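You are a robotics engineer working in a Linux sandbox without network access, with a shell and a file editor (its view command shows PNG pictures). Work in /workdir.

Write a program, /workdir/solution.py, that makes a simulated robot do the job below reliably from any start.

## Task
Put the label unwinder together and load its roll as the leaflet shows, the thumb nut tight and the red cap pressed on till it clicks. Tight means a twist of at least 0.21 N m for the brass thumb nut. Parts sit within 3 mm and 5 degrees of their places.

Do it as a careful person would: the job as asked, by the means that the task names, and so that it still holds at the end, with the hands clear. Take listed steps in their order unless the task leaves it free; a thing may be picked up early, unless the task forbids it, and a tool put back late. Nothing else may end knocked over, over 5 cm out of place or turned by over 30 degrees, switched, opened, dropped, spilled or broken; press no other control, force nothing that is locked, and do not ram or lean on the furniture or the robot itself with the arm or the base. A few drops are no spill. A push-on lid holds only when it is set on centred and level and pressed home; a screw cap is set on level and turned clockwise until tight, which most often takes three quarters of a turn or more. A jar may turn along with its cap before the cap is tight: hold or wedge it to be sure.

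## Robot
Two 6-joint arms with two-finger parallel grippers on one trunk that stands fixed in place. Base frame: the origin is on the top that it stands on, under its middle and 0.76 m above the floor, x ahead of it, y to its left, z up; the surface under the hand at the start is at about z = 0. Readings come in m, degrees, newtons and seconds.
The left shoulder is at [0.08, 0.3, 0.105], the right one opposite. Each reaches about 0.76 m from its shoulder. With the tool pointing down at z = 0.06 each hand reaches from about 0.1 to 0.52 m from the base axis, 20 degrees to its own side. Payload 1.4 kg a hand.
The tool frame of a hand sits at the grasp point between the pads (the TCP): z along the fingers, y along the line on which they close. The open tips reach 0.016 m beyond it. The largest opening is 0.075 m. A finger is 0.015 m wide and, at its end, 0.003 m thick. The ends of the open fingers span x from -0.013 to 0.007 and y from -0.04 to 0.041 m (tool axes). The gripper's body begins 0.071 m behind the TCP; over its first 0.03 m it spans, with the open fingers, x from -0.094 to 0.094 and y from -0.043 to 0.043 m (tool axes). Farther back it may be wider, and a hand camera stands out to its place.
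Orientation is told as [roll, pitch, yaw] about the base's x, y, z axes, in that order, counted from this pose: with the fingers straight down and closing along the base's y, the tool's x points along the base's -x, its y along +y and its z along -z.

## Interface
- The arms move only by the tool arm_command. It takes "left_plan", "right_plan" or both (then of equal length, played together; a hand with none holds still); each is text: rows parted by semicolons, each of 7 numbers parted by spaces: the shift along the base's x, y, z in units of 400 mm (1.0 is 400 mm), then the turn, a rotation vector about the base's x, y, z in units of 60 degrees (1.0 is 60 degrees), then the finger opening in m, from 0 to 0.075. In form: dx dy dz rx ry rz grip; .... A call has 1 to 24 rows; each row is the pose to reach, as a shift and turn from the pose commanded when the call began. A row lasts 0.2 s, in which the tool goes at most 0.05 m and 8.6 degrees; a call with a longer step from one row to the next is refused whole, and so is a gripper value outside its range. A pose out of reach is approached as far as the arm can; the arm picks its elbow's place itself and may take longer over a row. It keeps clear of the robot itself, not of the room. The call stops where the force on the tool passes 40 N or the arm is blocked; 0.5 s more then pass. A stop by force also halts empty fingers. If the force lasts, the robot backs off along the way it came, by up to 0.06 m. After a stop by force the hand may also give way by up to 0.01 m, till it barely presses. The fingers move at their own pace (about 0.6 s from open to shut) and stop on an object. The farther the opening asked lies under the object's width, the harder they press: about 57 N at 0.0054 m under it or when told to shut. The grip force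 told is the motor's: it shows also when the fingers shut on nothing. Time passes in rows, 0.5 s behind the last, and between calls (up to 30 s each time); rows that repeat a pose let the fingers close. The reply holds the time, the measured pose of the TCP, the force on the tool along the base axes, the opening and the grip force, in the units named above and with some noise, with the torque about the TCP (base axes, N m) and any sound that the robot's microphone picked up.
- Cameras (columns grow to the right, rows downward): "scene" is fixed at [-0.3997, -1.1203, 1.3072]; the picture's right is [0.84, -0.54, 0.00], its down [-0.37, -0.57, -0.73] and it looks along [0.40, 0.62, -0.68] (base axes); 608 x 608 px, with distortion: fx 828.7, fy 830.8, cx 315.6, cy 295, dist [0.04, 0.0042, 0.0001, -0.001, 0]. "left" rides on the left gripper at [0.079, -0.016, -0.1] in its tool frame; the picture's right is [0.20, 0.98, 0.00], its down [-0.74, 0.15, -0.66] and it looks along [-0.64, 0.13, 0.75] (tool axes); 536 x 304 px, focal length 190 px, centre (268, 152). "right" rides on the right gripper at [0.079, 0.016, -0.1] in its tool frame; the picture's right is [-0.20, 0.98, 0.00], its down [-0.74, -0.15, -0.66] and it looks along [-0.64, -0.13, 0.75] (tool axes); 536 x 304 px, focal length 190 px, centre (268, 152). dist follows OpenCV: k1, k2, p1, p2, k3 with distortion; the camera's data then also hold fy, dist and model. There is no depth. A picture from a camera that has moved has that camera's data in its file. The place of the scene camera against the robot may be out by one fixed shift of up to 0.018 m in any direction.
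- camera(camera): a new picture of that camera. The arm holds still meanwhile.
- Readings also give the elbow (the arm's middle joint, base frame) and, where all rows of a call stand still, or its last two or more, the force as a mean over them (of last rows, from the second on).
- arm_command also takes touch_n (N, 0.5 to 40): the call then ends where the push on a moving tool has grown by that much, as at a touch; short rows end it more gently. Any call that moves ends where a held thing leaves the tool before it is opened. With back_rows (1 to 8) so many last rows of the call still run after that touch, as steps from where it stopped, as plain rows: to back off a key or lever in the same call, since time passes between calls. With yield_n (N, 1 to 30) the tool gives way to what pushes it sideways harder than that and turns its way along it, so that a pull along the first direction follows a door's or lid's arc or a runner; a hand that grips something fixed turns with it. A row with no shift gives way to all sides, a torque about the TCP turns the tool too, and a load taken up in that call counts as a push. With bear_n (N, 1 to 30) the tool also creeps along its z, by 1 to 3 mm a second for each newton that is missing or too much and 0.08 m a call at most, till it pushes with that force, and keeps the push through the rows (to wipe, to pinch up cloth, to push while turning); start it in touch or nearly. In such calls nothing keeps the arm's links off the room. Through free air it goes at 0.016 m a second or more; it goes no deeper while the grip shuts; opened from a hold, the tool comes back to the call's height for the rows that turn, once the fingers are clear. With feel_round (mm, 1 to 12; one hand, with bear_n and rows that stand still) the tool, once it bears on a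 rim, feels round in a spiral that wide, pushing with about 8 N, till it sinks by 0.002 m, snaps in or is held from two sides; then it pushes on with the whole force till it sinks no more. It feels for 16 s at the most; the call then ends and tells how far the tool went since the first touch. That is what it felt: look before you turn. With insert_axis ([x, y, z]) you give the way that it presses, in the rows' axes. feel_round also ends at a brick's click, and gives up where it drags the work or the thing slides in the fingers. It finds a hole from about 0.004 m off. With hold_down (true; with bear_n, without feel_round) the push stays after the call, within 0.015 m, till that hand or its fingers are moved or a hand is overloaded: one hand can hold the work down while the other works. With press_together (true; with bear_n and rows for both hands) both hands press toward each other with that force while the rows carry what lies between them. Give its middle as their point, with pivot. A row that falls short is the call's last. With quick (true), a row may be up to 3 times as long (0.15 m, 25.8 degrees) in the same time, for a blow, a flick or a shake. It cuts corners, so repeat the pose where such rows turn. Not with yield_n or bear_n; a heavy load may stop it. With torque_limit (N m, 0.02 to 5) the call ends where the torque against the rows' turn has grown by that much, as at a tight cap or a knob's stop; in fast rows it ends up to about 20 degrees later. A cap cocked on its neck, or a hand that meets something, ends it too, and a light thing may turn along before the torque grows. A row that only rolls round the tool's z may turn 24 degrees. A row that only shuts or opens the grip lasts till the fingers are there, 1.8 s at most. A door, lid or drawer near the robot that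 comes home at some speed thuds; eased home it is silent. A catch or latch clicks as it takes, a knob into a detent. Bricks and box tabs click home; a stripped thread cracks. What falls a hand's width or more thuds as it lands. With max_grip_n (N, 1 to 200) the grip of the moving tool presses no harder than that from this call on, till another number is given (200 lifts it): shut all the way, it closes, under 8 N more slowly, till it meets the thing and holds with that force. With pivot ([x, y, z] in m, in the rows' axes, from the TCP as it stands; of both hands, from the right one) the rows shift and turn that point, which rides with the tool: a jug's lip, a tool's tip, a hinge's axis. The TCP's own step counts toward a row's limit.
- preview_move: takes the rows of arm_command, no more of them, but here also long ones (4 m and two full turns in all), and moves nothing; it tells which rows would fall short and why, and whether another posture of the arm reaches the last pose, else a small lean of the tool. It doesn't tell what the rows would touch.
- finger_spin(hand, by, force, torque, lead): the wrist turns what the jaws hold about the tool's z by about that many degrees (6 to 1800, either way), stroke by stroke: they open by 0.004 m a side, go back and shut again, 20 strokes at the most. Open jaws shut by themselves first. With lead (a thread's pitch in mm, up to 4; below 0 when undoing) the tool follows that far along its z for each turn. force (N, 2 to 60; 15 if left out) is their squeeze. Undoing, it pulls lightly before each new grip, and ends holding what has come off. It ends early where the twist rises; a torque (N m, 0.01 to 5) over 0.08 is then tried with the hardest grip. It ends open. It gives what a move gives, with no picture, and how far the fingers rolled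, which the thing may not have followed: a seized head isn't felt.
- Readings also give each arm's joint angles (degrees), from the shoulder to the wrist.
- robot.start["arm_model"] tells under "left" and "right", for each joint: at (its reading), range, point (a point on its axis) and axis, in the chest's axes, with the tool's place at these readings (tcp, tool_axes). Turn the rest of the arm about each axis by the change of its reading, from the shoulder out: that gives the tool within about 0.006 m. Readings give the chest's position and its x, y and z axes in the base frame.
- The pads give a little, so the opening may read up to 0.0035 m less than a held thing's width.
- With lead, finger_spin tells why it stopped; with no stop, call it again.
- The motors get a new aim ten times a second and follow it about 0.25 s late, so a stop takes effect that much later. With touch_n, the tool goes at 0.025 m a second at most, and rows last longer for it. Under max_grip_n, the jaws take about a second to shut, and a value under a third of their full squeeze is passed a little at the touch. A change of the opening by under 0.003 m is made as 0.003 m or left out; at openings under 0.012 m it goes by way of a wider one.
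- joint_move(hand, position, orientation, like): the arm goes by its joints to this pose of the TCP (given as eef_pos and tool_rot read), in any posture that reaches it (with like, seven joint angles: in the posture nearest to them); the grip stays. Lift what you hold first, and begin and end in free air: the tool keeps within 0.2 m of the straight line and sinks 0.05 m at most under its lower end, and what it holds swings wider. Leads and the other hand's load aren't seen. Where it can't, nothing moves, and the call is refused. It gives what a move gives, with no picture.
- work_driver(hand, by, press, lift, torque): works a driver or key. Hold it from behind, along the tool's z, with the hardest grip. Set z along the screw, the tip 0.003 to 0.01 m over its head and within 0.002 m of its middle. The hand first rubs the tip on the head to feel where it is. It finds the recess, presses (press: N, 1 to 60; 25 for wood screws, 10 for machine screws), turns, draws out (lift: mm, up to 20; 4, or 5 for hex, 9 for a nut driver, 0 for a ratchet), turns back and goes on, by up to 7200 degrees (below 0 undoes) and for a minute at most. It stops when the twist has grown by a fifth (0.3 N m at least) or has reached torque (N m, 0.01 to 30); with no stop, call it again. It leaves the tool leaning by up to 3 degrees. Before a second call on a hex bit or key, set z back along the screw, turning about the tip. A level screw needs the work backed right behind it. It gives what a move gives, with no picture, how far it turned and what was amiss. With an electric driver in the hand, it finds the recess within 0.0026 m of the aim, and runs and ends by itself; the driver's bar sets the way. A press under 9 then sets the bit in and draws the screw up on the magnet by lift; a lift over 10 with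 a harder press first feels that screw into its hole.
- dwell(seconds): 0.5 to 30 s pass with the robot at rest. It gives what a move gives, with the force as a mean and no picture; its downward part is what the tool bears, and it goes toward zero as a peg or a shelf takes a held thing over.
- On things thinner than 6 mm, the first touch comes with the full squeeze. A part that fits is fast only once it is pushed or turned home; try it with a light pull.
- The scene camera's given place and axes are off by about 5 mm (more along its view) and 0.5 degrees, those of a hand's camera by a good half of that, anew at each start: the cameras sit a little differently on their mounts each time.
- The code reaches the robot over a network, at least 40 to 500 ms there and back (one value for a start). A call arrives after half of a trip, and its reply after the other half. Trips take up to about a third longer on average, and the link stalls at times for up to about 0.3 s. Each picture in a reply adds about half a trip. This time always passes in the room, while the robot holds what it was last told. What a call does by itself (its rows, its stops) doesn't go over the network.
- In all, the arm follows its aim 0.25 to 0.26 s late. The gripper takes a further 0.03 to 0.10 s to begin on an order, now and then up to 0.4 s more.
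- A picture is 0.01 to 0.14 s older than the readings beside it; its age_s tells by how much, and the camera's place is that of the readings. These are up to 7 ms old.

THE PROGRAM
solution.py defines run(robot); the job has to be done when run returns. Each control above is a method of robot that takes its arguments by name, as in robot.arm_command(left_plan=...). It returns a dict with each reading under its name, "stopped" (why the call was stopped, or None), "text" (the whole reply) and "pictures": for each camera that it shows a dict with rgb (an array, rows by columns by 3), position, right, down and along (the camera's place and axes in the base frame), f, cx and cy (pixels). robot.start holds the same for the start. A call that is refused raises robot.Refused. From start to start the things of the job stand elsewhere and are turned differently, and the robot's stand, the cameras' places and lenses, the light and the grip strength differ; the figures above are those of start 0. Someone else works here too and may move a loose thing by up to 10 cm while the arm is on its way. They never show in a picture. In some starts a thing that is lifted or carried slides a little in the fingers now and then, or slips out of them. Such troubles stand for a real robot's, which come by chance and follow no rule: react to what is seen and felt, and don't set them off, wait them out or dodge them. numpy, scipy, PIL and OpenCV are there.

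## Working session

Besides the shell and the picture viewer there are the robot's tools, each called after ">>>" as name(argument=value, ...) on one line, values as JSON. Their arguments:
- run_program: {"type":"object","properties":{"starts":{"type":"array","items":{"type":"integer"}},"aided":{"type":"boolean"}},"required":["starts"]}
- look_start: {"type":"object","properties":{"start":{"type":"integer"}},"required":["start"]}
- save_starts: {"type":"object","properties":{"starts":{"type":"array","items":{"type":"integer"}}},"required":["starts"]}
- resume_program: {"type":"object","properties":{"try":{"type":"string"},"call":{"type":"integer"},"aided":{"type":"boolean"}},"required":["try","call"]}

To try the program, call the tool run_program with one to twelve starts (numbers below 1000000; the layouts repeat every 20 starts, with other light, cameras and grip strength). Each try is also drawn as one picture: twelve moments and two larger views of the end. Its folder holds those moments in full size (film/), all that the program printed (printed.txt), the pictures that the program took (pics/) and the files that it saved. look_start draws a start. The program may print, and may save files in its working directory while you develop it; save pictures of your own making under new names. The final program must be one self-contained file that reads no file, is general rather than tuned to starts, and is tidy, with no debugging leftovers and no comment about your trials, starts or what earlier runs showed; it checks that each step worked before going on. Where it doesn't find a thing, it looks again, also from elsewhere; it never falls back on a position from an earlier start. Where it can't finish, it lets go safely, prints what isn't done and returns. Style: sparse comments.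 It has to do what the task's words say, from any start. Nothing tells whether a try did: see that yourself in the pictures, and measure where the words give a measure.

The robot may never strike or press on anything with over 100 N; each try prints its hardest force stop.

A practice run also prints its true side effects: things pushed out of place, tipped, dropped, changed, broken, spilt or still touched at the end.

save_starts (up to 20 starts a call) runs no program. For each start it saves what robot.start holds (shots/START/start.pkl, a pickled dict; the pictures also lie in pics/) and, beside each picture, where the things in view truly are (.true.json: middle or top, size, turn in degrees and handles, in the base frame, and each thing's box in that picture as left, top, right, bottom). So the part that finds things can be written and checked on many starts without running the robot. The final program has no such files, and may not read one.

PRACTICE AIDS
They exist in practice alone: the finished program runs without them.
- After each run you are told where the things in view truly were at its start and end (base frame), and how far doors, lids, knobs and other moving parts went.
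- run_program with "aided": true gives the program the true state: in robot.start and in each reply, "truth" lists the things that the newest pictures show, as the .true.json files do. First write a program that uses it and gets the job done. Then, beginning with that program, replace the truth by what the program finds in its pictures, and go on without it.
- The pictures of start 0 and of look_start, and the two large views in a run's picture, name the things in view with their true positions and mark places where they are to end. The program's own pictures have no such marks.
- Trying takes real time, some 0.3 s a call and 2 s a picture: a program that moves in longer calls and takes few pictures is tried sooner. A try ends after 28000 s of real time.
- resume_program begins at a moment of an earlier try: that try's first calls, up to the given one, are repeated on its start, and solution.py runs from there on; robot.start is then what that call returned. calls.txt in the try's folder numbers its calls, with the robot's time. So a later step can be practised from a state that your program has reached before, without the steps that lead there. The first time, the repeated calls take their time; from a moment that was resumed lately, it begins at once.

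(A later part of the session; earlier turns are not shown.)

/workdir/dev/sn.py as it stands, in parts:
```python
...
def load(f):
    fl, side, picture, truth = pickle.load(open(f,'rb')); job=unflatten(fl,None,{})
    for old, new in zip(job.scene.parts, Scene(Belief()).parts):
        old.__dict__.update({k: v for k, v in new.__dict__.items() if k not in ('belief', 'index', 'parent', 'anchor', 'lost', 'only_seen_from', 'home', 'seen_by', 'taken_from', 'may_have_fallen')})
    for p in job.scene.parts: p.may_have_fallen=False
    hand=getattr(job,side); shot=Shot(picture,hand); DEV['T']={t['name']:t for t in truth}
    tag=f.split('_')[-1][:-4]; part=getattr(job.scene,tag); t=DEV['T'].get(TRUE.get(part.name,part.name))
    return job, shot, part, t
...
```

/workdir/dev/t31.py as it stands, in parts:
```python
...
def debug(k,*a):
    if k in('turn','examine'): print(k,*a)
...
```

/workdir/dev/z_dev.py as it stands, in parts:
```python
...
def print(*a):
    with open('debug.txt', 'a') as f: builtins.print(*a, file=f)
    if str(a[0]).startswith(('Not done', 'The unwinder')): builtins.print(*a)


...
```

```bash
cd /workdir/dev && cat > rec.sh <<'E'
#!/bin/bash
for d in /workdir/runs/$1*; do echo "== $(basename $d)"; grep -E "Setback|examine [a-z ]* [12]\.| turn |Not done|Traceback|Error|limit at" $d/debug.txt | sed -E 's/ +/ /g; s/arm_command.*STOP//' | cut -c1-${2:-150} | uniq -c | sed -E 's/^ *1 //'; done
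E
chmod +x rec.sh; ./rec.sh 024
```

```text
== 024_start1
Setback: TEST DROP brake collar.
#43 examine brake collar 1.70 [ 250.6 -124.4 1.2] [0.02 0.01 1. ] true ([0.255, -0.126, 0.006], 0)
#57 examine brake collar 1.22 [ 194.9 -154.7 4.3] [-0.02 -0.04 1. ] true ([0.201, -0.156, 0.006], 0)
#65 examine brake collar 1.49 [ 194. -155.3 6.8] [ 0.03 -0. 1. ] true ([0.201, -0.156, 0.006], 0)
Setback: the blue hub flange slipped out of the fingers.
#147 examine blue hub flange 1.68 [304.1 359.2 13.1] [0.01 0. 1. ] true ([0.308, 0.356, 0.017], 0)
#155 examine blue hub flange 1.68 [300.4 359.5 18. ] [-0. -0. 1.] true ([0.308, 0.356, 0.017], 0)
Setback: TEST DROP blue hub flange.
#174 examine blue hub flange 1.67 [342.4 307.9 20.6] [-0.01 0.07 1. ] true ([0.349, 0.305, 0.02], 4)
#182 examine blue hub flange 1.54 [341.9 308.4 20.9] [-0.01 0.07 1. ] true ([0.349, 0.305, 0.02], 4)
Setback: TEST DROP label roll.
#242 examine label roll 1.80 [ 242.1 -146.1 18.1] [0.01 0. 1. ] true ([0.247, -0.148, 0.021], 0)
#250 examine label roll 1.80 [ 239.1 -146.9 22.6] [0.01 0. 1. ] true ([0.247, -0.148, 0.021], 0)
Setback: TEST DROP orange top flange.
#306 examine orange top flange 1.64 [434.8 372. 7. ] [ 0. -0. 1.] true ([0.438, 0.369, 0.013], 0)
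#314 examine orange top flange 1.69 [429.5 373.2 12.9] [ 0.01 -0. 1. ] true ([0.438, 0.369, 0.013], 0)
Setback: the orange top flange slipped out of the fingers.
#336 examine orange top flange 1.71 [291.8 179.6 4.2] [ 0. -0.01 1. ] true ([0.297, 0.179, 0.009], 0)
#344 examine orange top flange 1.69 [289.5 181.3 -4.9] [ 0. 0. -1.] true ([0.297, 0.179, 0.009], 0)
#346 turn left -0.0 0.0 [0.16 0.166 0. ] 60.0
Setback: the fingers did not get down round the orange top flange.
#359 examine orange top flange 1.73 [290. 181. 8.4] [-0. -0.01 1. ] true ([0.297, 0.179, 0.009], 0)
#367 examine orange top flange 1.75 [289.9 181.6 9.2] [ 0. -0. 1.] true ([0.297, 0.179, 0.009], 0)
Setback: TEST DROP thumb nut.
#421 examine thumb nut 1.84 [ 337. -254.5 10.3] [-0.01 0.03 1. ] true ([0.344, -0.255, 0.012], 0)
#429 examine thumb nut 1.72 [ 335.7 -254.2 13.9] [ 0.02 -0. 1. ] true ([0.344, -0.255, 0.012], 0)
Setback: TEST DROP guide roller.
#610 examine guide roller 1.75 [ 394.1 -360.8 30.4] [-0.01 0. 1. ] true ([0.402, -0.363, 0.029], 0)
#618 examine guide roller 1.40 [ 393. -360.9 30.9] [ 0.01 -0. 1. ] true ([0.402, -0.363, 0.029], 0)
Setback: TEST DROP red cap.
#675 examine red cap 1.58 [ 262.8 -365.4 10.2] [-0.01 0. 1. ] true ([0.269, -0.366, 0.012], 0)
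#683 examine red cap 1.57 [ 261.9 -364.2 14.1] [0. 0. 1.] true ([0.269, -0.366, 0.012], 0)
== 024_start15
Setback: TEST DROP brake collar.
#44 examine brake collar 1.76 [ 262.6 -408.4 9.6] [ 0.02 -0.17 0.98] true ([0.27, -0.397, 0.013], 10)
#52 examine brake collar 1.71 [ 261.2 -406.9 14.8] [ 0.02 -0.18 0.98] true ([0.27, -0.397, 0.013], 10)
Setback: TEST DROP blue hub flange.
#146 examine blue hub flange 1.52 [243.7 179.3 19.7] [0.01 0.05 1. ] true ([0.247, 0.186, 0.02], 3)
#154 examine blue hub flange 1.66 [242.1 179.1 19.5] [0. 0.05 1. ] true ([0.247, 0.186, 0.02], 3)
Setback: TEST DROP label roll.
#222 examine label roll 1.79 [ 254.1 -157.5 34. ] [-0. 0. 1.] true ([0.257, -0.15, 0.035], 0)
#230 examine label roll 1.73 [ 251.7 -158.2 36.8] [ 0. -0. 1.] true ([0.257, -0.15, 0.035], 0)
      9 Setback: the fingers did not get down round the label roll.
Not done: label roll, orange top flange, thumb nut, guide roller, red cap.
```

```bash
cd /workdir/runs/024_start15 && python3 - <<'E'
import pickle
L=pickle.load(open('log.pkl','rb'))
for n in list(range(231,243))+list(range(255,268)):
    name,k,o=L[n]; print(n,name,o['right_eef_pos'],o['right_tool_rot'],o['right_ft_force'],o['right_wrist_torque'],o['right_opening'])
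E
ls pics | sed -n 1,400p | grep png | awk -F_ '$1>0' | tail -3; grep -c camera calls.txt; awk '$1<=237' calls.txt | grep -c camera
```

```text
231 arm_command [0.2536, -0.1482, 0.1013] [-0.7, -13.0, 115.4] [1.9, 0.6, 1.5] [-0.02, -0.03, 0.01] 0.0749
370_right.png
372_right.png
374_right.png
110
86Traceback (most recent call last):
  File "<stdin>", line 4, in <module>
KeyError: 'right_eef_pos'
```

```bash
cd /workdir/runs/024_start15 && cat > /workdir/dev/lg.py <<'E'
import pickle,sys
L=pickle.load(open('/workdir/runs/%s/log.pkl'%sys.argv[1],'rb'))
for n in range(int(sys.argv[2]),int(sys.argv[3])+1):
    name,k,o=L[n]; h='left' if 'left_plan' in k else 'right'
    if name!='camera': print(n,h[0],*[o[h+'_'+q] for q in ('eef_pos','tool_rot','ft_force','wrist_torque','opening')],{a:b for a,b in k.items() if a not in('left_plan','right_plan','insert_axis')} or '')
    else: print(n,'camera')
E
python3 /workdir/dev/lg.py 024_start15 231 262; ls pics | grep png | sed -n 84,96p | tr '\n' ' '; grep "^#23[2-9]" debug.txt | cut -c1-150
```

```text
231 r [0.2536, -0.1482, 0.1013] [-0.7, -13.0, 115.4] [1.9, 0.6, 1.5] [-0.02, -0.03, 0.01] 0.0749 
232 camera
233 r [0.2527, -0.1469, 0.066] [-0.3, -13.2, 115.5] [0.6, 0.8, 0.1] [-0.03, -0.02, -0.07] 0.0749 
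234 camera
235 r [0.2514, -0.1484, 0.0562] [-0.2, -13.5, 115.5] [0.0, -0.1, 0.1] [0.0, 0.03, -0.01] 0.0749 
236 r [0.2513, -0.1483, 0.0496] [-0.4, -13.5, 115.6] [-0.8, 0.2, 0.1] [-0.01, 0.01, 0.01] 0.0749 
237 r [0.2512, -0.1485, 0.0489] [-0.4, -13.6, 115.6] [0.2, -1.6, 6.2] [0.33, 0.3, 0.1] 0.0749 
238 r [0.2531, -0.148, 0.1431] [-0.2, -13.5, 115.5] [-2.0, 0.2, -1.6] [0.03, -0.01, 0.0] 0.0749 
239 r [0.2519, -0.1482, 0.1512] [-0.2, -13.5, 115.6] [-0.6, -0.3, -2.6] [0.05, -0.06, 0.0] 0.0749 
240 r [0.184, -0.1973, 0.1509] [3.5, -1.7, 35.6] [1.0, 2.1, 0.5] [0.03, 0.0, 0.05] 0.0749 
241 camera
242 r [0.2529, -0.1489, 0.0999] [-0.6, -13.2, 114.5] [-1.1, 0.2, -1.1] [-0.05, 0.02, -0.07] 0.0749 
243 camera
244 r [0.2513, -0.1476, 0.0673] [-0.4, -13.3, 115.4] [1.8, 1.0, 0.9] [-0.02, 0.06, 0.0] 0.0749 
245 r [0.2523, -0.146, 0.065] [-0.5, -13.4, 115.5] [0.1, 0.5, 1.4] [-0.04, -0.04, -0.04] 0.0749 
246 camera
247 r [0.2518, -0.1465, 0.0569] [0.0, -13.7, 115.4] [0.3, 1.2, 0.1] [-0.01, 0.02, -0.02] 0.0749 
248 r [0.2518, -0.1472, 0.0507] [-0.1, -13.7, 115.4] [-0.2, 0.4, 0.5] [-0.03, 0.01, -0.02] 0.0749 
249 r [0.2516, -0.1466, 0.049] [-0.1, -13.9, 115.5] [1.1, -2.0, 6.1] [0.35, 0.49, 0.1] 0.0749 
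250 r [0.2519, -0.1462, 0.1402] [0.2, -13.7, 115.6] [-1.3, -0.7, -2.4] [0.0, -0.04, -0.03] 0.0749 
251 r [0.2522, -0.1472, 0.1521] [0.1, -13.8, 115.5] [-0.5, -0.1, -0.9] [-0.01, 0.03, 0.01] 0.0749 
252 r [0.1819, -0.1947, 0.1539] [3.4, -1.3, 35.8] [2.5, 0.5, 1.1] [-0.02, 0.03, 0.04] 0.0749 
253 camera
254 r [0.2542, -0.1517, 0.101] [-0.5, -13.5, 115.2] [2.6, -1.0, 1.7] [-0.01, 0.04, -0.02] 0.0749 
255 camera
256 r [0.2528, -0.1466, 0.0676] [-0.7, -13.5, 115.6] [1.6, 0.0, 0.6] [0.03, 0.03, 0.03] 0.0749 
257 r [0.2521, -0.1473, 0.0649] [-0.3, -13.5, 115.5] [1.9, -1.3, 1.7] [0.0, 0.03, -0.01] 0.0749 
258 camera
259 r [0.2532, -0.1461, 0.0577] [-0.4, -13.5, 115.5] [0.7, 0.0, 1.4] [0.03, 0.0, 0.04] 0.0749 
260 r [0.2523, -0.1461, 0.0499] [-0.4, -13.5, 115.6] [0.8, 0.1, 0.6] [-0.02, 0.0, 0.02] 0.0749 
261 r [0.2528, -0.1464, 0.0492] [-0.4, -13.6, 115.4] [2.1, -1.6, 7.6] [0.35, 0.64, 0.12] 0.0749 
262 r [0.2534, -0.1489, 0.1412] [0.1, -13.4, 115.5] [-1.3, -1.0, -2.7] [0.0, -0.04, 0.0] 0.0749 
258_right.png 260_right.png 262_right.png 264_right.png 267_right.png 269_right.png 276_right.png 278_right.png 281_right.png 289_right.png 291_right.png 294_right.png 302_right.png #232 track base OK sup 1.00 sh 0.45 su 3.3 re 2.5 [ 199.3 -152.     0. ] true [0.205, -0.145, 0.053] 0
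#232 track label roll OK sup 0.98 sh 1.00 su 1.9 re 2.5 [ 251.7 -158.3   15.7] true [0.257, -0.15, 0.035] 0
#232 track blue hub flange OK sup 0.97 sh 0.52 su 2.7 re 77.0 [ 183.7 -120.    26.4] true [0.189, -0.113, 0.039] 0
#234 track base OK sup 1.00 sh 0.37 su 1.5 re 2.5 [ 199.2 -152.     0. ] true [0.205, -0.145, 0.053] 0
#234 track label roll OK sup 0.94 sh 1.00 su 0.7 re 2.5 [ 252.2 -159.2   15.8] true [0.257, -0.15, 0.035] 0
#234 track blue hub flange OK sup 0.84 sh 0.43 su 0.4 re 77.0 [ 183.7 -120.    26.4] true [0.189, -0.113, 0.039] 0
```

```bash
cd /workdir/dev; ls; wc -l a_core.py b_vision.py c_find.py d_hand.py e_job.py f_run.py z_dev.py; cat mk.sh; cat a_core.py
```

```text
a_core.py
b_vision.py
ba.py
brief.sh
c_find.py
d_hand.py
dimfit.py
e1.py
e2.py
e3.py
e4.py
e_job.py
ed.py
exp_lib.py
f_run.py
kin.py
lg.py
mk.sh
mont.py
off.py
old
par.sh
prev1.pkl
prev2.pkl
reach.py
reach2.py
rec.sh
replay.py
rs.py
sn.py
snaps
sum.sh
t1.py
t10.py
t11.py
t12.py
t13.py
t14.py
t15.py
t16.py
t17.py
t18.py
t2.py
t20.py
t21.py
t22.py
t23.py
t24.py
t25.py
t26.py
t27.py
t28.py
t29.py
t3.py
t30.py
t31.py
t4.py
t5.py
t6.py
t7.py
t8.py
t9.py
vis.py
x0.py
x1.py
x10.py
x11.py
x12.py
x2.py
x3.py
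x4.py
x5.py
x6.py
x7.py
x8.py
x9.py
z_dev.py
  206 a_core.py
  330 b_vision.py
  158 c_find.py
  200 d_hand.py
  271 e_job.py
  628 f_run.py
  103 z_dev.py
 1896 total
#!/bin/bash
cd /workdir/dev && cat a_core.py b_vision.py c_find.py d_hand.py e_job.py f_run.py z_dev.py "$@" > ../solution.py && python3 -m py_compile ../solution.py && rm -rf ../__pycache__
"""Assembles the label unwinder: collar, blue flange, roll, orange flange, thumb nut, roller, cap.

The arms' readings are off by degrees, so every hand picture feeds one filter that tracks the joint
errors, the camera mounts and the places of all things from their edges.
"""
from collections import namedtuple
from contextlib import suppress
from itertools import islice

import cv2
import numpy as np
from scipy.ndimage import gaussian_filter1d, maximum_filter
from scipy.spatial import ConvexHull
from scipy.spatial.transform import Rotation

MM = 0.001
DEG = np.pi / 180
UP = np.array([0.0, 0.0, 1.0])
JOINTS = [0, 1, 3, 4, 5, 6]

PLATE_HALF = np.array([0.1, 0.06])
PLATE_TOP = 0.014
TRAY_FLOOR = 0.004
TRAY_RIM = 0.019
SPINDLE = np.array([-0.035, 0.0, 0.107])
POST = np.array([0.0688, -0.0204, 0.087])
FOOT_TOP = 0.026
# The hands keep in front of this slope between the trays, where the leaflet leans.
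LEAFLET_X, LEAFLET_SLOPE = 0.4, 0.73


class Setback(Exception):
    """A step that did not work."""


def rot(vector):
    return cv2.Rodrigues(np.asarray(vector, float))[0]


def rotvec(matrix):
    return Rotation.from_matrix(matrix).as_rotvec()


def frame(position=(0, 0, 0), axes=None):
    pose = np.eye(4)
    pose[:3, 3] = position
    if axes is not None:
        pose[:3, :3] = axes
    return pose


def inverse(pose):
    return frame(-pose[:3, 3] @ pose[:3, :3], pose[:3, :3].T)


def apply(pose, points):
    return np.asarray(points) @ pose[:3, :3].T + pose[:3, 3]


def about(point, vector):
    axes = rot(vector)
    return frame(point - axes @ point, axes)


def unit(vectors):
    return vectors / (np.linalg.norm(vectors, axis=-1, keepdims=True) + 1e-12)


def heading(angle):
    return np.array([np.cos(angle), np.sin(angle), 0.0])


def wrap(angle):
    return (angle + np.pi) % (2 * np.pi) - np.pi


def tool_axes(yaw, lean=0.0, roll=0.0):
    """Fingers down, their tips leaning towards the heading yaw."""
    return rot(UP * yaw) @ rot([0, -lean, 0]) @ rot([roll, 0, 0]) @ np.diag([-1.0, 1.0, -1.0])


class Belief:
    """One Gaussian over all that is estimated."""

    def __init__(self):
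        self.mean = np.zeros(0)
        self.cov = np.zeros((0, 0))

    def add(self, sigma, mean=0.0):
        old, new = len(self.mean), len(sigma)
        self.mean = np.pad(self.mean, (0, new))
        self.cov = np.pad(self.cov, (0, new))
        index = np.arange(old, old + new)
        self.reset(index, mean, sigma)
        return index

    def reset(self, index, mean, sigma):
        self.mean[index] = mean
        self.cov[index, :] = 0
        self.cov[:, index] = 0
        self.cov[index, index] = np.square(sigma)

    def loosen(self, index, sigma):
        self.cov[index, index] += np.square(sigma)

    def fade(self, index, keep, sigma):
        self.mean[index] *= keep
        self.cov[index, :] *= keep[:, None]
        self.cov[:, index] *= keep
        self.loosen(index, sigma * np.sqrt(1 - keep ** 2))

    def sigma(self, index):
        return np.sqrt(self.cov[index, index])


class Chain:
    """The arm's nominal kinematics."""

    def __init__(self, start, side):
        model = start["arm_model"][side]
        chest = frame(start["chest position"], np.array(start["chest axes"], float).T)
        self.zero = np.array(model["at"])[JOINTS] * DEG
        self.limits = np.array(model["range"])[JOINTS] * DEG
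        self.points = apply(chest, np.array(model["point"])[JOINTS])
        self.axes = unit(np.array(model["axis"])[JOINTS] @ chest[:3, :3].T)
        self.tool = chest @ frame(model["tcp"], rot(rotvec(np.array(model["tool_axes"]).T)))
        self.root = self.points[0] * [1, 1, 0]

    def forward(self, angles):
        pose, points, axes = np.eye(4), [], []
        for point, axis, change in zip(self.points, self.axes, angles - self.zero):
            points.append(apply(pose, point))
            axes.append(pose[:3, :3] @ axis)
            pose = pose @ about(point, axis * change)
        return pose @ self.tool, np.array(points), np.array(axes)

    def polar(self, position):
        offset = position[:2] - self.root[:2]
        return np.hypot(*offset), np.arctan2(offset[1], offset[0])

    def solve(self, goal, margin=3 * DEG):
        """Joint angles for the pose, and whether they reach it with that margin to the joints' limits."""
        bearing = self.polar(goal[:3, 3])[1]
        yaw = np.arctan2(-goal[0, 1], goal[1, 1])
        angles = np.array([bearing * self.axes[0, 2], 0.3, 1.4, 1.3, np.pi / 2, wrap(yaw - bearing) * self.axes[5, 2]])
        low, high = self.limits[:, 0] + margin, self.limits[:, 1] - margin
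        low[2] = 20 * DEG
        for _ in range(10):
            pose, points, axes = self.forward(angles)
            error = np.r_[goal[:3, 3] - pose[:3, 3], rotvec(goal[:3, :3] @ pose[:3, :3].T)]
            if np.abs(error).max() < 5e-4:
                return angles, True
            jacobian = np.vstack([np.cross(axes, pose[:3, 3] - points).T, axes.T])
            step = np.linalg.solve(jacobian.T @ jacobian + 1e-6 * np.eye(6), jacobian.T @ error)
            angles = np.clip(angles + step / max(1.0, np.abs(step).max() / 0.5), low, high)
        return angles, False


class Posture:
    """A read tool pose with the joint axes about which its errors act."""

    def __init__(self, chain, angles, read):
        self.angles, self.read = angles, read
        _, self.points, self.axes = chain.forward(angles)
        weight_at = apply(read, [-0.04, 0, -0.12])
        self.levers = np.sum(self.axes * np.cross(weight_at - self.points, -UP), axis=1)


class ArmErrors:
    """The arm's stand, joint offsets, sag under gravity and play, and the camera's mount."""

    PLAY = np.array([0.1, 0.06, 0.05, 0.06, 0.06, 0.1]) * DEG

    def __init__(self, belief, side):
        self.belief = belief
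        sign = 1.0 if side == "right" else -1.0
        along = [-0.6431, -0.133 * sign, 0.7542]
        right = [-0.2026 * sign, 0.9793, 0.0]
        axes = rot(rotvec(np.array([right, np.cross(along, right), along]).T))
        self.nominal_mount = frame([0.0786 + 0.0004 * sign, 0.0162 * sign, -0.1004], axes)
        self.offset = belief.add(np.array([0.4, 0.6, 0.5, 2.2, 1.5, 2.0]) * DEG,
                                 np.array([0, 0.4, 0, 0.5, 0, 0]) * DEG)
        self.sag = belief.add(np.array([0, 1, 1, 5, 3, 0]) * DEG, np.array([0, 0.6, 0.3, 2, 0, 0]) * DEG)
        self.play = belief.add(self.PLAY)
        self.mount = belief.add([1.6 * MM] * 3 + [0.3 * DEG] * 3)
        self.stand = belief.add([15 * MM, 5 * MM, 2 * MM, 0.3 * DEG, 0.3 * DEG], [0, 0, 0, 0, -0.5 * DEG])
        self.index = np.r_[self.offset, self.sag, self.play, self.mount, self.stand]
        self.last_angles = None

    def moved_to(self, angles):
        if self.last_angles is not None:
            keep = 0.9 * np.exp(-np.abs(angles - self.last_angles) / (10 * DEG))
            self.belief.fade(self.play, keep, self.PLAY)
        self.last_angles = angles

    def tool(self, posture, x):
        pose = frame(x[self.stand[:3]]) @ about(posture.points[0], np.r_[x[self.stand[3:]], 0])
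        errors = x[self.offset] + x[self.play] + x[self.sag] * posture.levers
        for point, axis, error in zip(posture.points, posture.axes, errors):
            pose = pose @ about(point, axis * error)
        return pose @ posture.read

    def camera(self, x):
        """The camera in the tool frame."""
        shift, turn = x[self.mount[:3]], x[self.mount[3:]]
        return frame(self.nominal_mount[:3, 3] + shift, rot(turn) @ self.nominal_mount[:3, :3])
```

```bash
cd /workdir/dev; cat e_job.py
```

```text
GREY = [(-0.3, 0.3), (-0.35, 0.4)]
BLUE = [(-1.5, -0.05), (0.25, 1.5)]
ORANGE = [(0.25, 1.5), (-2, -0.15)]
BRASS = [(0, 0.55), (-2, -0.25)]
RED = [(0.45, 3), (-0.4, 0.4)]

# Heights of a part's underside: at the rim it has to get over, where it is let go, and where it belongs.
Seat = namedtuple("Seat", "peg rim release rest")


class Scene:
    """What is known about the things, kept up to date from the hand cameras."""

    def __init__(self, belief):
        self.belief = belief
        self.base, self.landmark = Base(belief, "base"), None
        self.collar = Part(belief, "brake collar", [(16.7, 0, 12)], 4.1, GREY,
                           Seat(SPINDLE, 0.107, 0.029, PLATE_TOP))
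        self.blue = Part(belief, "blue hub flange", [(48.4, 0, 3), (12.2, 3, 24), (10.1, 24, 26)], 4.1, BLUE,
                         Seat(SPINDLE, 0.107, 0.028, 0.026), gripped=1)
        self.roll = Part(belief, "label roll", [(29.1, 0, 42)], 12.6, GREY,
                         Seat(SPINDLE, 0.052, 0.031, 0.029))
        self.orange = Part(belief, "orange top flange", [(48.4, 0, 3), (15.9, 3, 16.8)], 4.1, ORANGE,
                           Seat(SPINDLE, 0.107, 0.073, 0.071), gripped=1)
        self.nut = Part(belief, "thumb nut", [(14.1, 4.3, 16), (8, 0, 4.3)], 4.1, BRASS,
                        Seat(SPINDLE, 0.107, 0.097, 0.088))
        self.roller = Part(belief, "guide roller", [(10.9, 0, 50)], 3, GREY,
                           Seat(POST, 0.087, 0.028, FOOT_TOP))
        self.cap = Part(belief, "red cap", [(8.9, 0, 13), (6.1, 15.5, 16)], 3.8, RED,
                        Seat(POST, 0.087, 0.082, 0.078), blind=True)
        self.parts = [self.collar, self.blue, self.roll, self.orange, self.nut, self.roller, self.cap]
        self.flanges = [self.blue, self.orange]
        self.small_parts = [self.roll, self.roller, self.collar, self.nut, self.cap]

    def known(self):
        return [thing for thing in [self.base] + self.parts
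                if not thing.lost and not (thing.parent is self.base and self.base.lost)]

    def missing_beside(self, thing):
        """The lost parts that are kept in one tray with the thing."""
        return [part for tray in (self.flanges, self.small_parts) if thing in tray for part in tray
                if part.lost or part is thing]

    def fit(self, shot, thing, reach, guess=None):
        return Fit(self.belief, shot, thing, self.known(), reach, guess)

    def support(self, shot, thing):
        return Trace(shot, thing, self.known(), self.belief.mean, 1.5).support(self.belief.mean)

    def blur(self, shot, thing):
        """How far the thing may lie from where it is expected in the picture, in pixels."""
        x, index = self.belief.mean, np.r_[shot.hand.errors.index, thing.variables()]
        probes = np.vstack([thing.outline(UP).arrays()[0][::15], np.zeros(3)])
        expected = shot.pixels(apply(shot.view(thing, x), probes))
        inside = (np.abs(expected - shot.centre) < shot.centre).all(axis=1)
        values, vectors = np.linalg.eigh(self.belief.cov[np.ix_(index, index)])
        spread = np.zeros(len(probes))
        for value, vector in zip(values, vectors.T):
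            nudged = x.copy()
            nudged[index] += vector * np.sqrt(max(value, 0)) / 10
            spread += np.sum((shot.pixels(apply(shot.view(thing, nudged), probes)) - expected) ** 2, axis=1) * 100
        return np.sqrt(np.median(spread[inside])) if inside.any() else 0.0

    def in_view(self, shot, thing, share, distance):
        x = self.belief.mean
        return (np.linalg.norm(shot.view(thing, x)[:3, 3]) < distance
                and Trace(shot, thing, self.known(), x, 1.5).share > share)

    def coloured_right(self, shot, part, x, bleached):
        view = shot.view(part, x)
        points = apply(view, face_ring(part, unit(inverse(view)[:3, 3])[2]))
        seen = shot.clear(points, x)
        colours = shot.sample(shot.pixels(points[None]))[0, seen]
        return seen.sum() < 2 or part.looks_right(np.median(colours, axis=0), bleached)

    def convincing(self, shot, thing, fit, expected_here):
        if thing is self.base:
            enough = fit.support > 0.7 if expected_here else fit.support > 0.9 and fit.share > 0.55
        elif self.coloured_right(shot, thing, fit.x, bleached=False):
            enough = fit.support > (0.5 if expected_here else 0.68)
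        else:
            enough = (fit.support > (0.65 if expected_here else 0.85)
                      and self.coloured_right(shot, thing, fit.x, bleached=True))
        return enough and fit.surprise < 5

    def candidates(self, shot, thing, fallen=False):
        """Poses at which the picture may show the thing."""
        if thing is self.base:
            return plate_candidates(shot)
        floors = {TRAY_FLOOR} | {top for top, _ in self.ledges(np.zeros((1, 3)), thing)}
        height = min(thing.height, thing.radius) if fallen else thing.height
        spots = np.vstack([ground_points(shot, floor + height, 2 if fallen else 1.5) for floor in floors]) - height * UP
        tops = np.max([np.where(inside, top, TRAY_FLOOR) for top, inside in self.ledges(spots, thing)]
                      + [np.full(len(spots), TRAY_FLOOR)], axis=0)
        eye, poses = shot.camera(self.belief.mean)[:3, 3], []
        spots = spots[(np.abs(spots[:, 2] - tops) < 0.1 * MM)
                      & (np.linalg.norm(spots - eye, axis=1) < (0.4 if fallen else 0.55))]
        attitudes = thing.attitudes(4 * MM) if fallen else [np.eye(3)]
        for score, pose in part_candidates(shot, thing, spots, attitudes, 5 if fallen else 3):
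            debug('cand', thing.name, score, pose[:3, 3], pose[:3, 2])
            if score > (0.33 if fallen else 0.42) and not self.hidden(shot, thing.spot(pose) + height * UP, thing):
                poses.append(pose)
        return poses

    def hidden(self, shot, point, part):
        """Whether a point of the part would lie in or behind another thing."""
        eye = shot.camera(self.belief.mean)[:3, 3]
        return any(behind_cylinder(apply(inverse(other.pose()), [point]), apply(inverse(other.pose()), eye), *solid)[0]
                   for other in self.known() if other is not part and other.parent is not shot.hand
                   for solid in other.solids)

    def ledges(self, places, part):
        """The plate and the flanges on it, each as its height and which of the places lie over it."""
        if not self.base.lost:
            yield PLATE_TOP, self.base.distance(places) == 0
            for flange in self.flanges:
                if flange.parent is self.base and flange is not part:
                    yield flange.seat.rest + 3 * MM, level_gap(places, flange.position()) < flange.radius

    def track(self, shot, thing):
        """Fits a thing where it is expected."""
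        reach = np.clip(2.5 * self.blur(shot, thing), 2.5, 14)
        sure, fit = reach < 6, self.fit(shot, thing, reach)
        if fit.surprise > 4 and fit.support > 0.75:
            self.belief.loosen(thing.index[:3], np.array([3, 3, 0 if thing is self.base else 2]) * MM)
            fit = self.fit(shot, thing, reach)
        if not sure and not self.convincing(shot, thing, fit, sure):
            for pose in self.candidates(shot, thing):
                shift = ((apply(pose, thing.centre) - thing.middle()) * [1, 1, 0]) @ thing.anchor[:3, :3]
                if np.linalg.norm(shift) < 0.07:
                    guess = self.belief.mean.copy()
                    guess[thing.index[:3]] += shift
                    fit = max(fit, self.fit(shot, thing, 12 if thing is self.base else 4, guess),
                              key=lambda option: option.support)
        good = self.convincing(shot, thing, fit, sure)
        debug('track', shot, thing, fit, good, reach)
        if good:
            fit.accept()
            if thing.only_seen_from is None or np.linalg.norm(shot.camera(fit.x)[:3, 3] - thing.only_seen_from) > 0.025:
                thing.only_seen_from = None
                thing.seen_by.add(shot.hand.side)
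        elif fit.support < 0.35 and fit.share > 0.6 and sure:
            thing.lost = True
        return good

    def track_landmark(self, shot):
        """Fits the collar or flange on the spindle, which pins the base down where little of its plate shows."""
        part = self.landmark
        if part is None or self.base.lost or not self.in_view(shot, part, 0.12, 0.3):
            return False
        fit = self.fit(shot, part, np.clip(2.5 * self.blur(shot, part), 2.5, 6))
        good = fit.support > 0.6 and fit.surprise < 4
        debug('track', shot, part, fit, good, 77)
        if good:
            fit.accept()
        return good

    def track_held(self, shot, part):
        """Fits a held part, which may have slid or turned between the pads."""
        best = steady = self.fit(shot, part, max(2.5, 2.5 * self.blur(shot, part)))
        if steady.support < 0.8:
            saved = self.belief.cov.copy()
            self.belief.loosen(part.index, np.array([3 * MM, 0.2 * MM, 4 * MM, 0.3 * DEG, 5 * DEG, 0]))
            for slide, turn in [(slide, turn) for slide in (0, -5 * MM) for turn in (0, 9 * DEG, -9 * DEG)]:
                guess = self.belief.mean.copy()
                guess[part.index] += [-turn * part.height / 2, 0, slide, 0, turn, 0]
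                fit = self.fit(shot, part, 5, guess)
                if fit.support > max(best.support, steady.support + 0.1):
                    best = fit
            self.belief.cov = saved
        debug('track', shot, part, best, best.support > 0.5, 0 if best is steady else 99)
        if best.support > 0.5:
            best.accept()
        return best.support > 0.5

    def height_on_peg(self, shot, part):
        """Fits a part on its peg at whichever height it shows best. Returns that height, or None."""
        def fit_at(height):
            self.mount(part, height)
            return self.fit(shot, part, 2)

        def support_at(height):
            self.mount(part, height)
            return self.support(shot, part)

        heights = np.arange(part.seat.rest, part.seat.peg[2] + 2 * MM, MM)
        likely = peaks(np.array([support_at(height) for height in heights]), heights[:, None], 1.5 * MM, 3)
        fit = fit_at(heights[max([0] + likely, key=lambda i: fit_at(heights[i]).support + 0.08 * (i == 0))])
        good = fit.support > 0.55 and self.coloured_right(shot, part, fit.x, bleached=True)
        debug('peg', shot, part, fit, good, 2)
        return part.local(fit.x)[2, 3] if good else None

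    def mount(self, part, height, play=(0.5, 0.5, 0.8)):
        part.put(frame(np.r_[part.seat.peg[:2], height]), np.array(play) * MM, parent=self.base)

    def settle(self, part):
        self.mount(part, part.seat.rest, (0.25, 0.25, 0.25))
        if part is self.collar or part in self.flanges:
            self.landmark = part

    def adopt(self, shot, thing, poses, reach):
        """Takes the first of the poses for a lost thing that the picture bears out."""
        saved = self.belief.mean.copy(), self.belief.cov.copy(), dict(vars(thing))
        for pose in poses:
            if thing is self.base:
                thing.put(pose, [0.04, 0.04, 0], spin=10 * DEG)
            else:
                thing.put(pose, [0.04, 0.04, 2.5 * MM])
            fit = self.fit(shot, thing, reach)
            good = self.convincing(shot, thing, fit, False)
            debug('adopt', shot, thing, fit, good, reach)
            if good:
                fit.accept()
                thing.only_seen_from = shot.camera(fit.x)[:3, 3]
                return True
        self.belief.mean, self.belief.cov = saved[:2]
        vars(thing).update(saved[2])
        return False

    def examine(self, shots, part, guesses):
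        """Takes for a fallen part what the pictures bear out best among guessed spots, each with its attitudes."""
        belief = self.belief
        prior = belief.mean, belief.cov
        outcomes, part.lost = [(0.0, part.anchor, *prior)], True
        for spot, attitudes in guesses:
            top = spot + min(part.height, part.radius) * UP
            showing = [shot for shot in shots if shot.covers(top, prior[0]) and not self.hidden(shot, top, part)][-4:]
            for score, pose in best_poses(showing, part, spot, attitudes) if len(showing) > 1 else ():
                belief.mean, belief.cov = (array.copy() for array in prior)
                part.put(pose, 3 * MM, 4 * DEG, 8 * DEG * (abs(pose[2, 2]) < 0.7))
                for shot in showing:
                    self.fit(shot, part, 2.3).accept()
                score += np.mean([self.support(shot, part) for shot in showing])
                debug('way', score, part.pose())
                if score > 1.05:
                    # On its side or upside down, more of a part's edges are faint.
                    outcomes.append((score + (0 if part.upright() else 0.2), pose, belief.mean, belief.cov))
                belief.mean, belief.cov = prior
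        rating, part.anchor, belief.mean, belief.cov = max(outcomes, key=lambda outcome: outcome[0])
        part.lost = not rating
        debug('examine', part.name, rating, part.middle(), part.pose()[:3, 2])
        return not part.lost

    def detect(self, shot, thing):
        base = self.base
        if thing is not base:
            return self.adopt(shot, thing, self.candidates(shot, thing), 3)
        ways = [frame(axes=rot(UP * turn)) for turn in (0, np.pi)]
        options = [pose @ way for pose in self.candidates(shot, base) for way in ways[:2 if self.landmark else 1]]
        if not self.adopt(shot, base, options, 12):
            return False
        poses, scores = [base.pose() @ way for way in ways], []
        for pose in poses:
            base.put(pose, 0.0)
            mounted = [part for part in self.parts if part.parent is base]
            scores.append(posts_show(shot, pose) + sum(self.support(shot, part) for part in mounted))
        debug('posts', scores)
        base.lost = True
        return abs(scores[1] - scores[0]) > 0.12 and self.adopt(shot, base, [poses[np.argmax(scores)]], 2)

    def update(self, shot, wanted=()):
        """Tracks all that the picture shows and searches it for the wanted things. Returns those seen."""
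        base = self.base
        seen = [thing for thing in self.known() if thing.parent is None
                and self.in_view(shot, thing, *((0.2, 0.42) if thing is base else (0.4, 0.38)))
                and self.track(shot, thing)]
        if self.track_landmark(shot) and base not in seen:
            seen.append(base)
        return seen + [thing for thing in wanted if thing not in seen and self.detect(shot, thing)]
```

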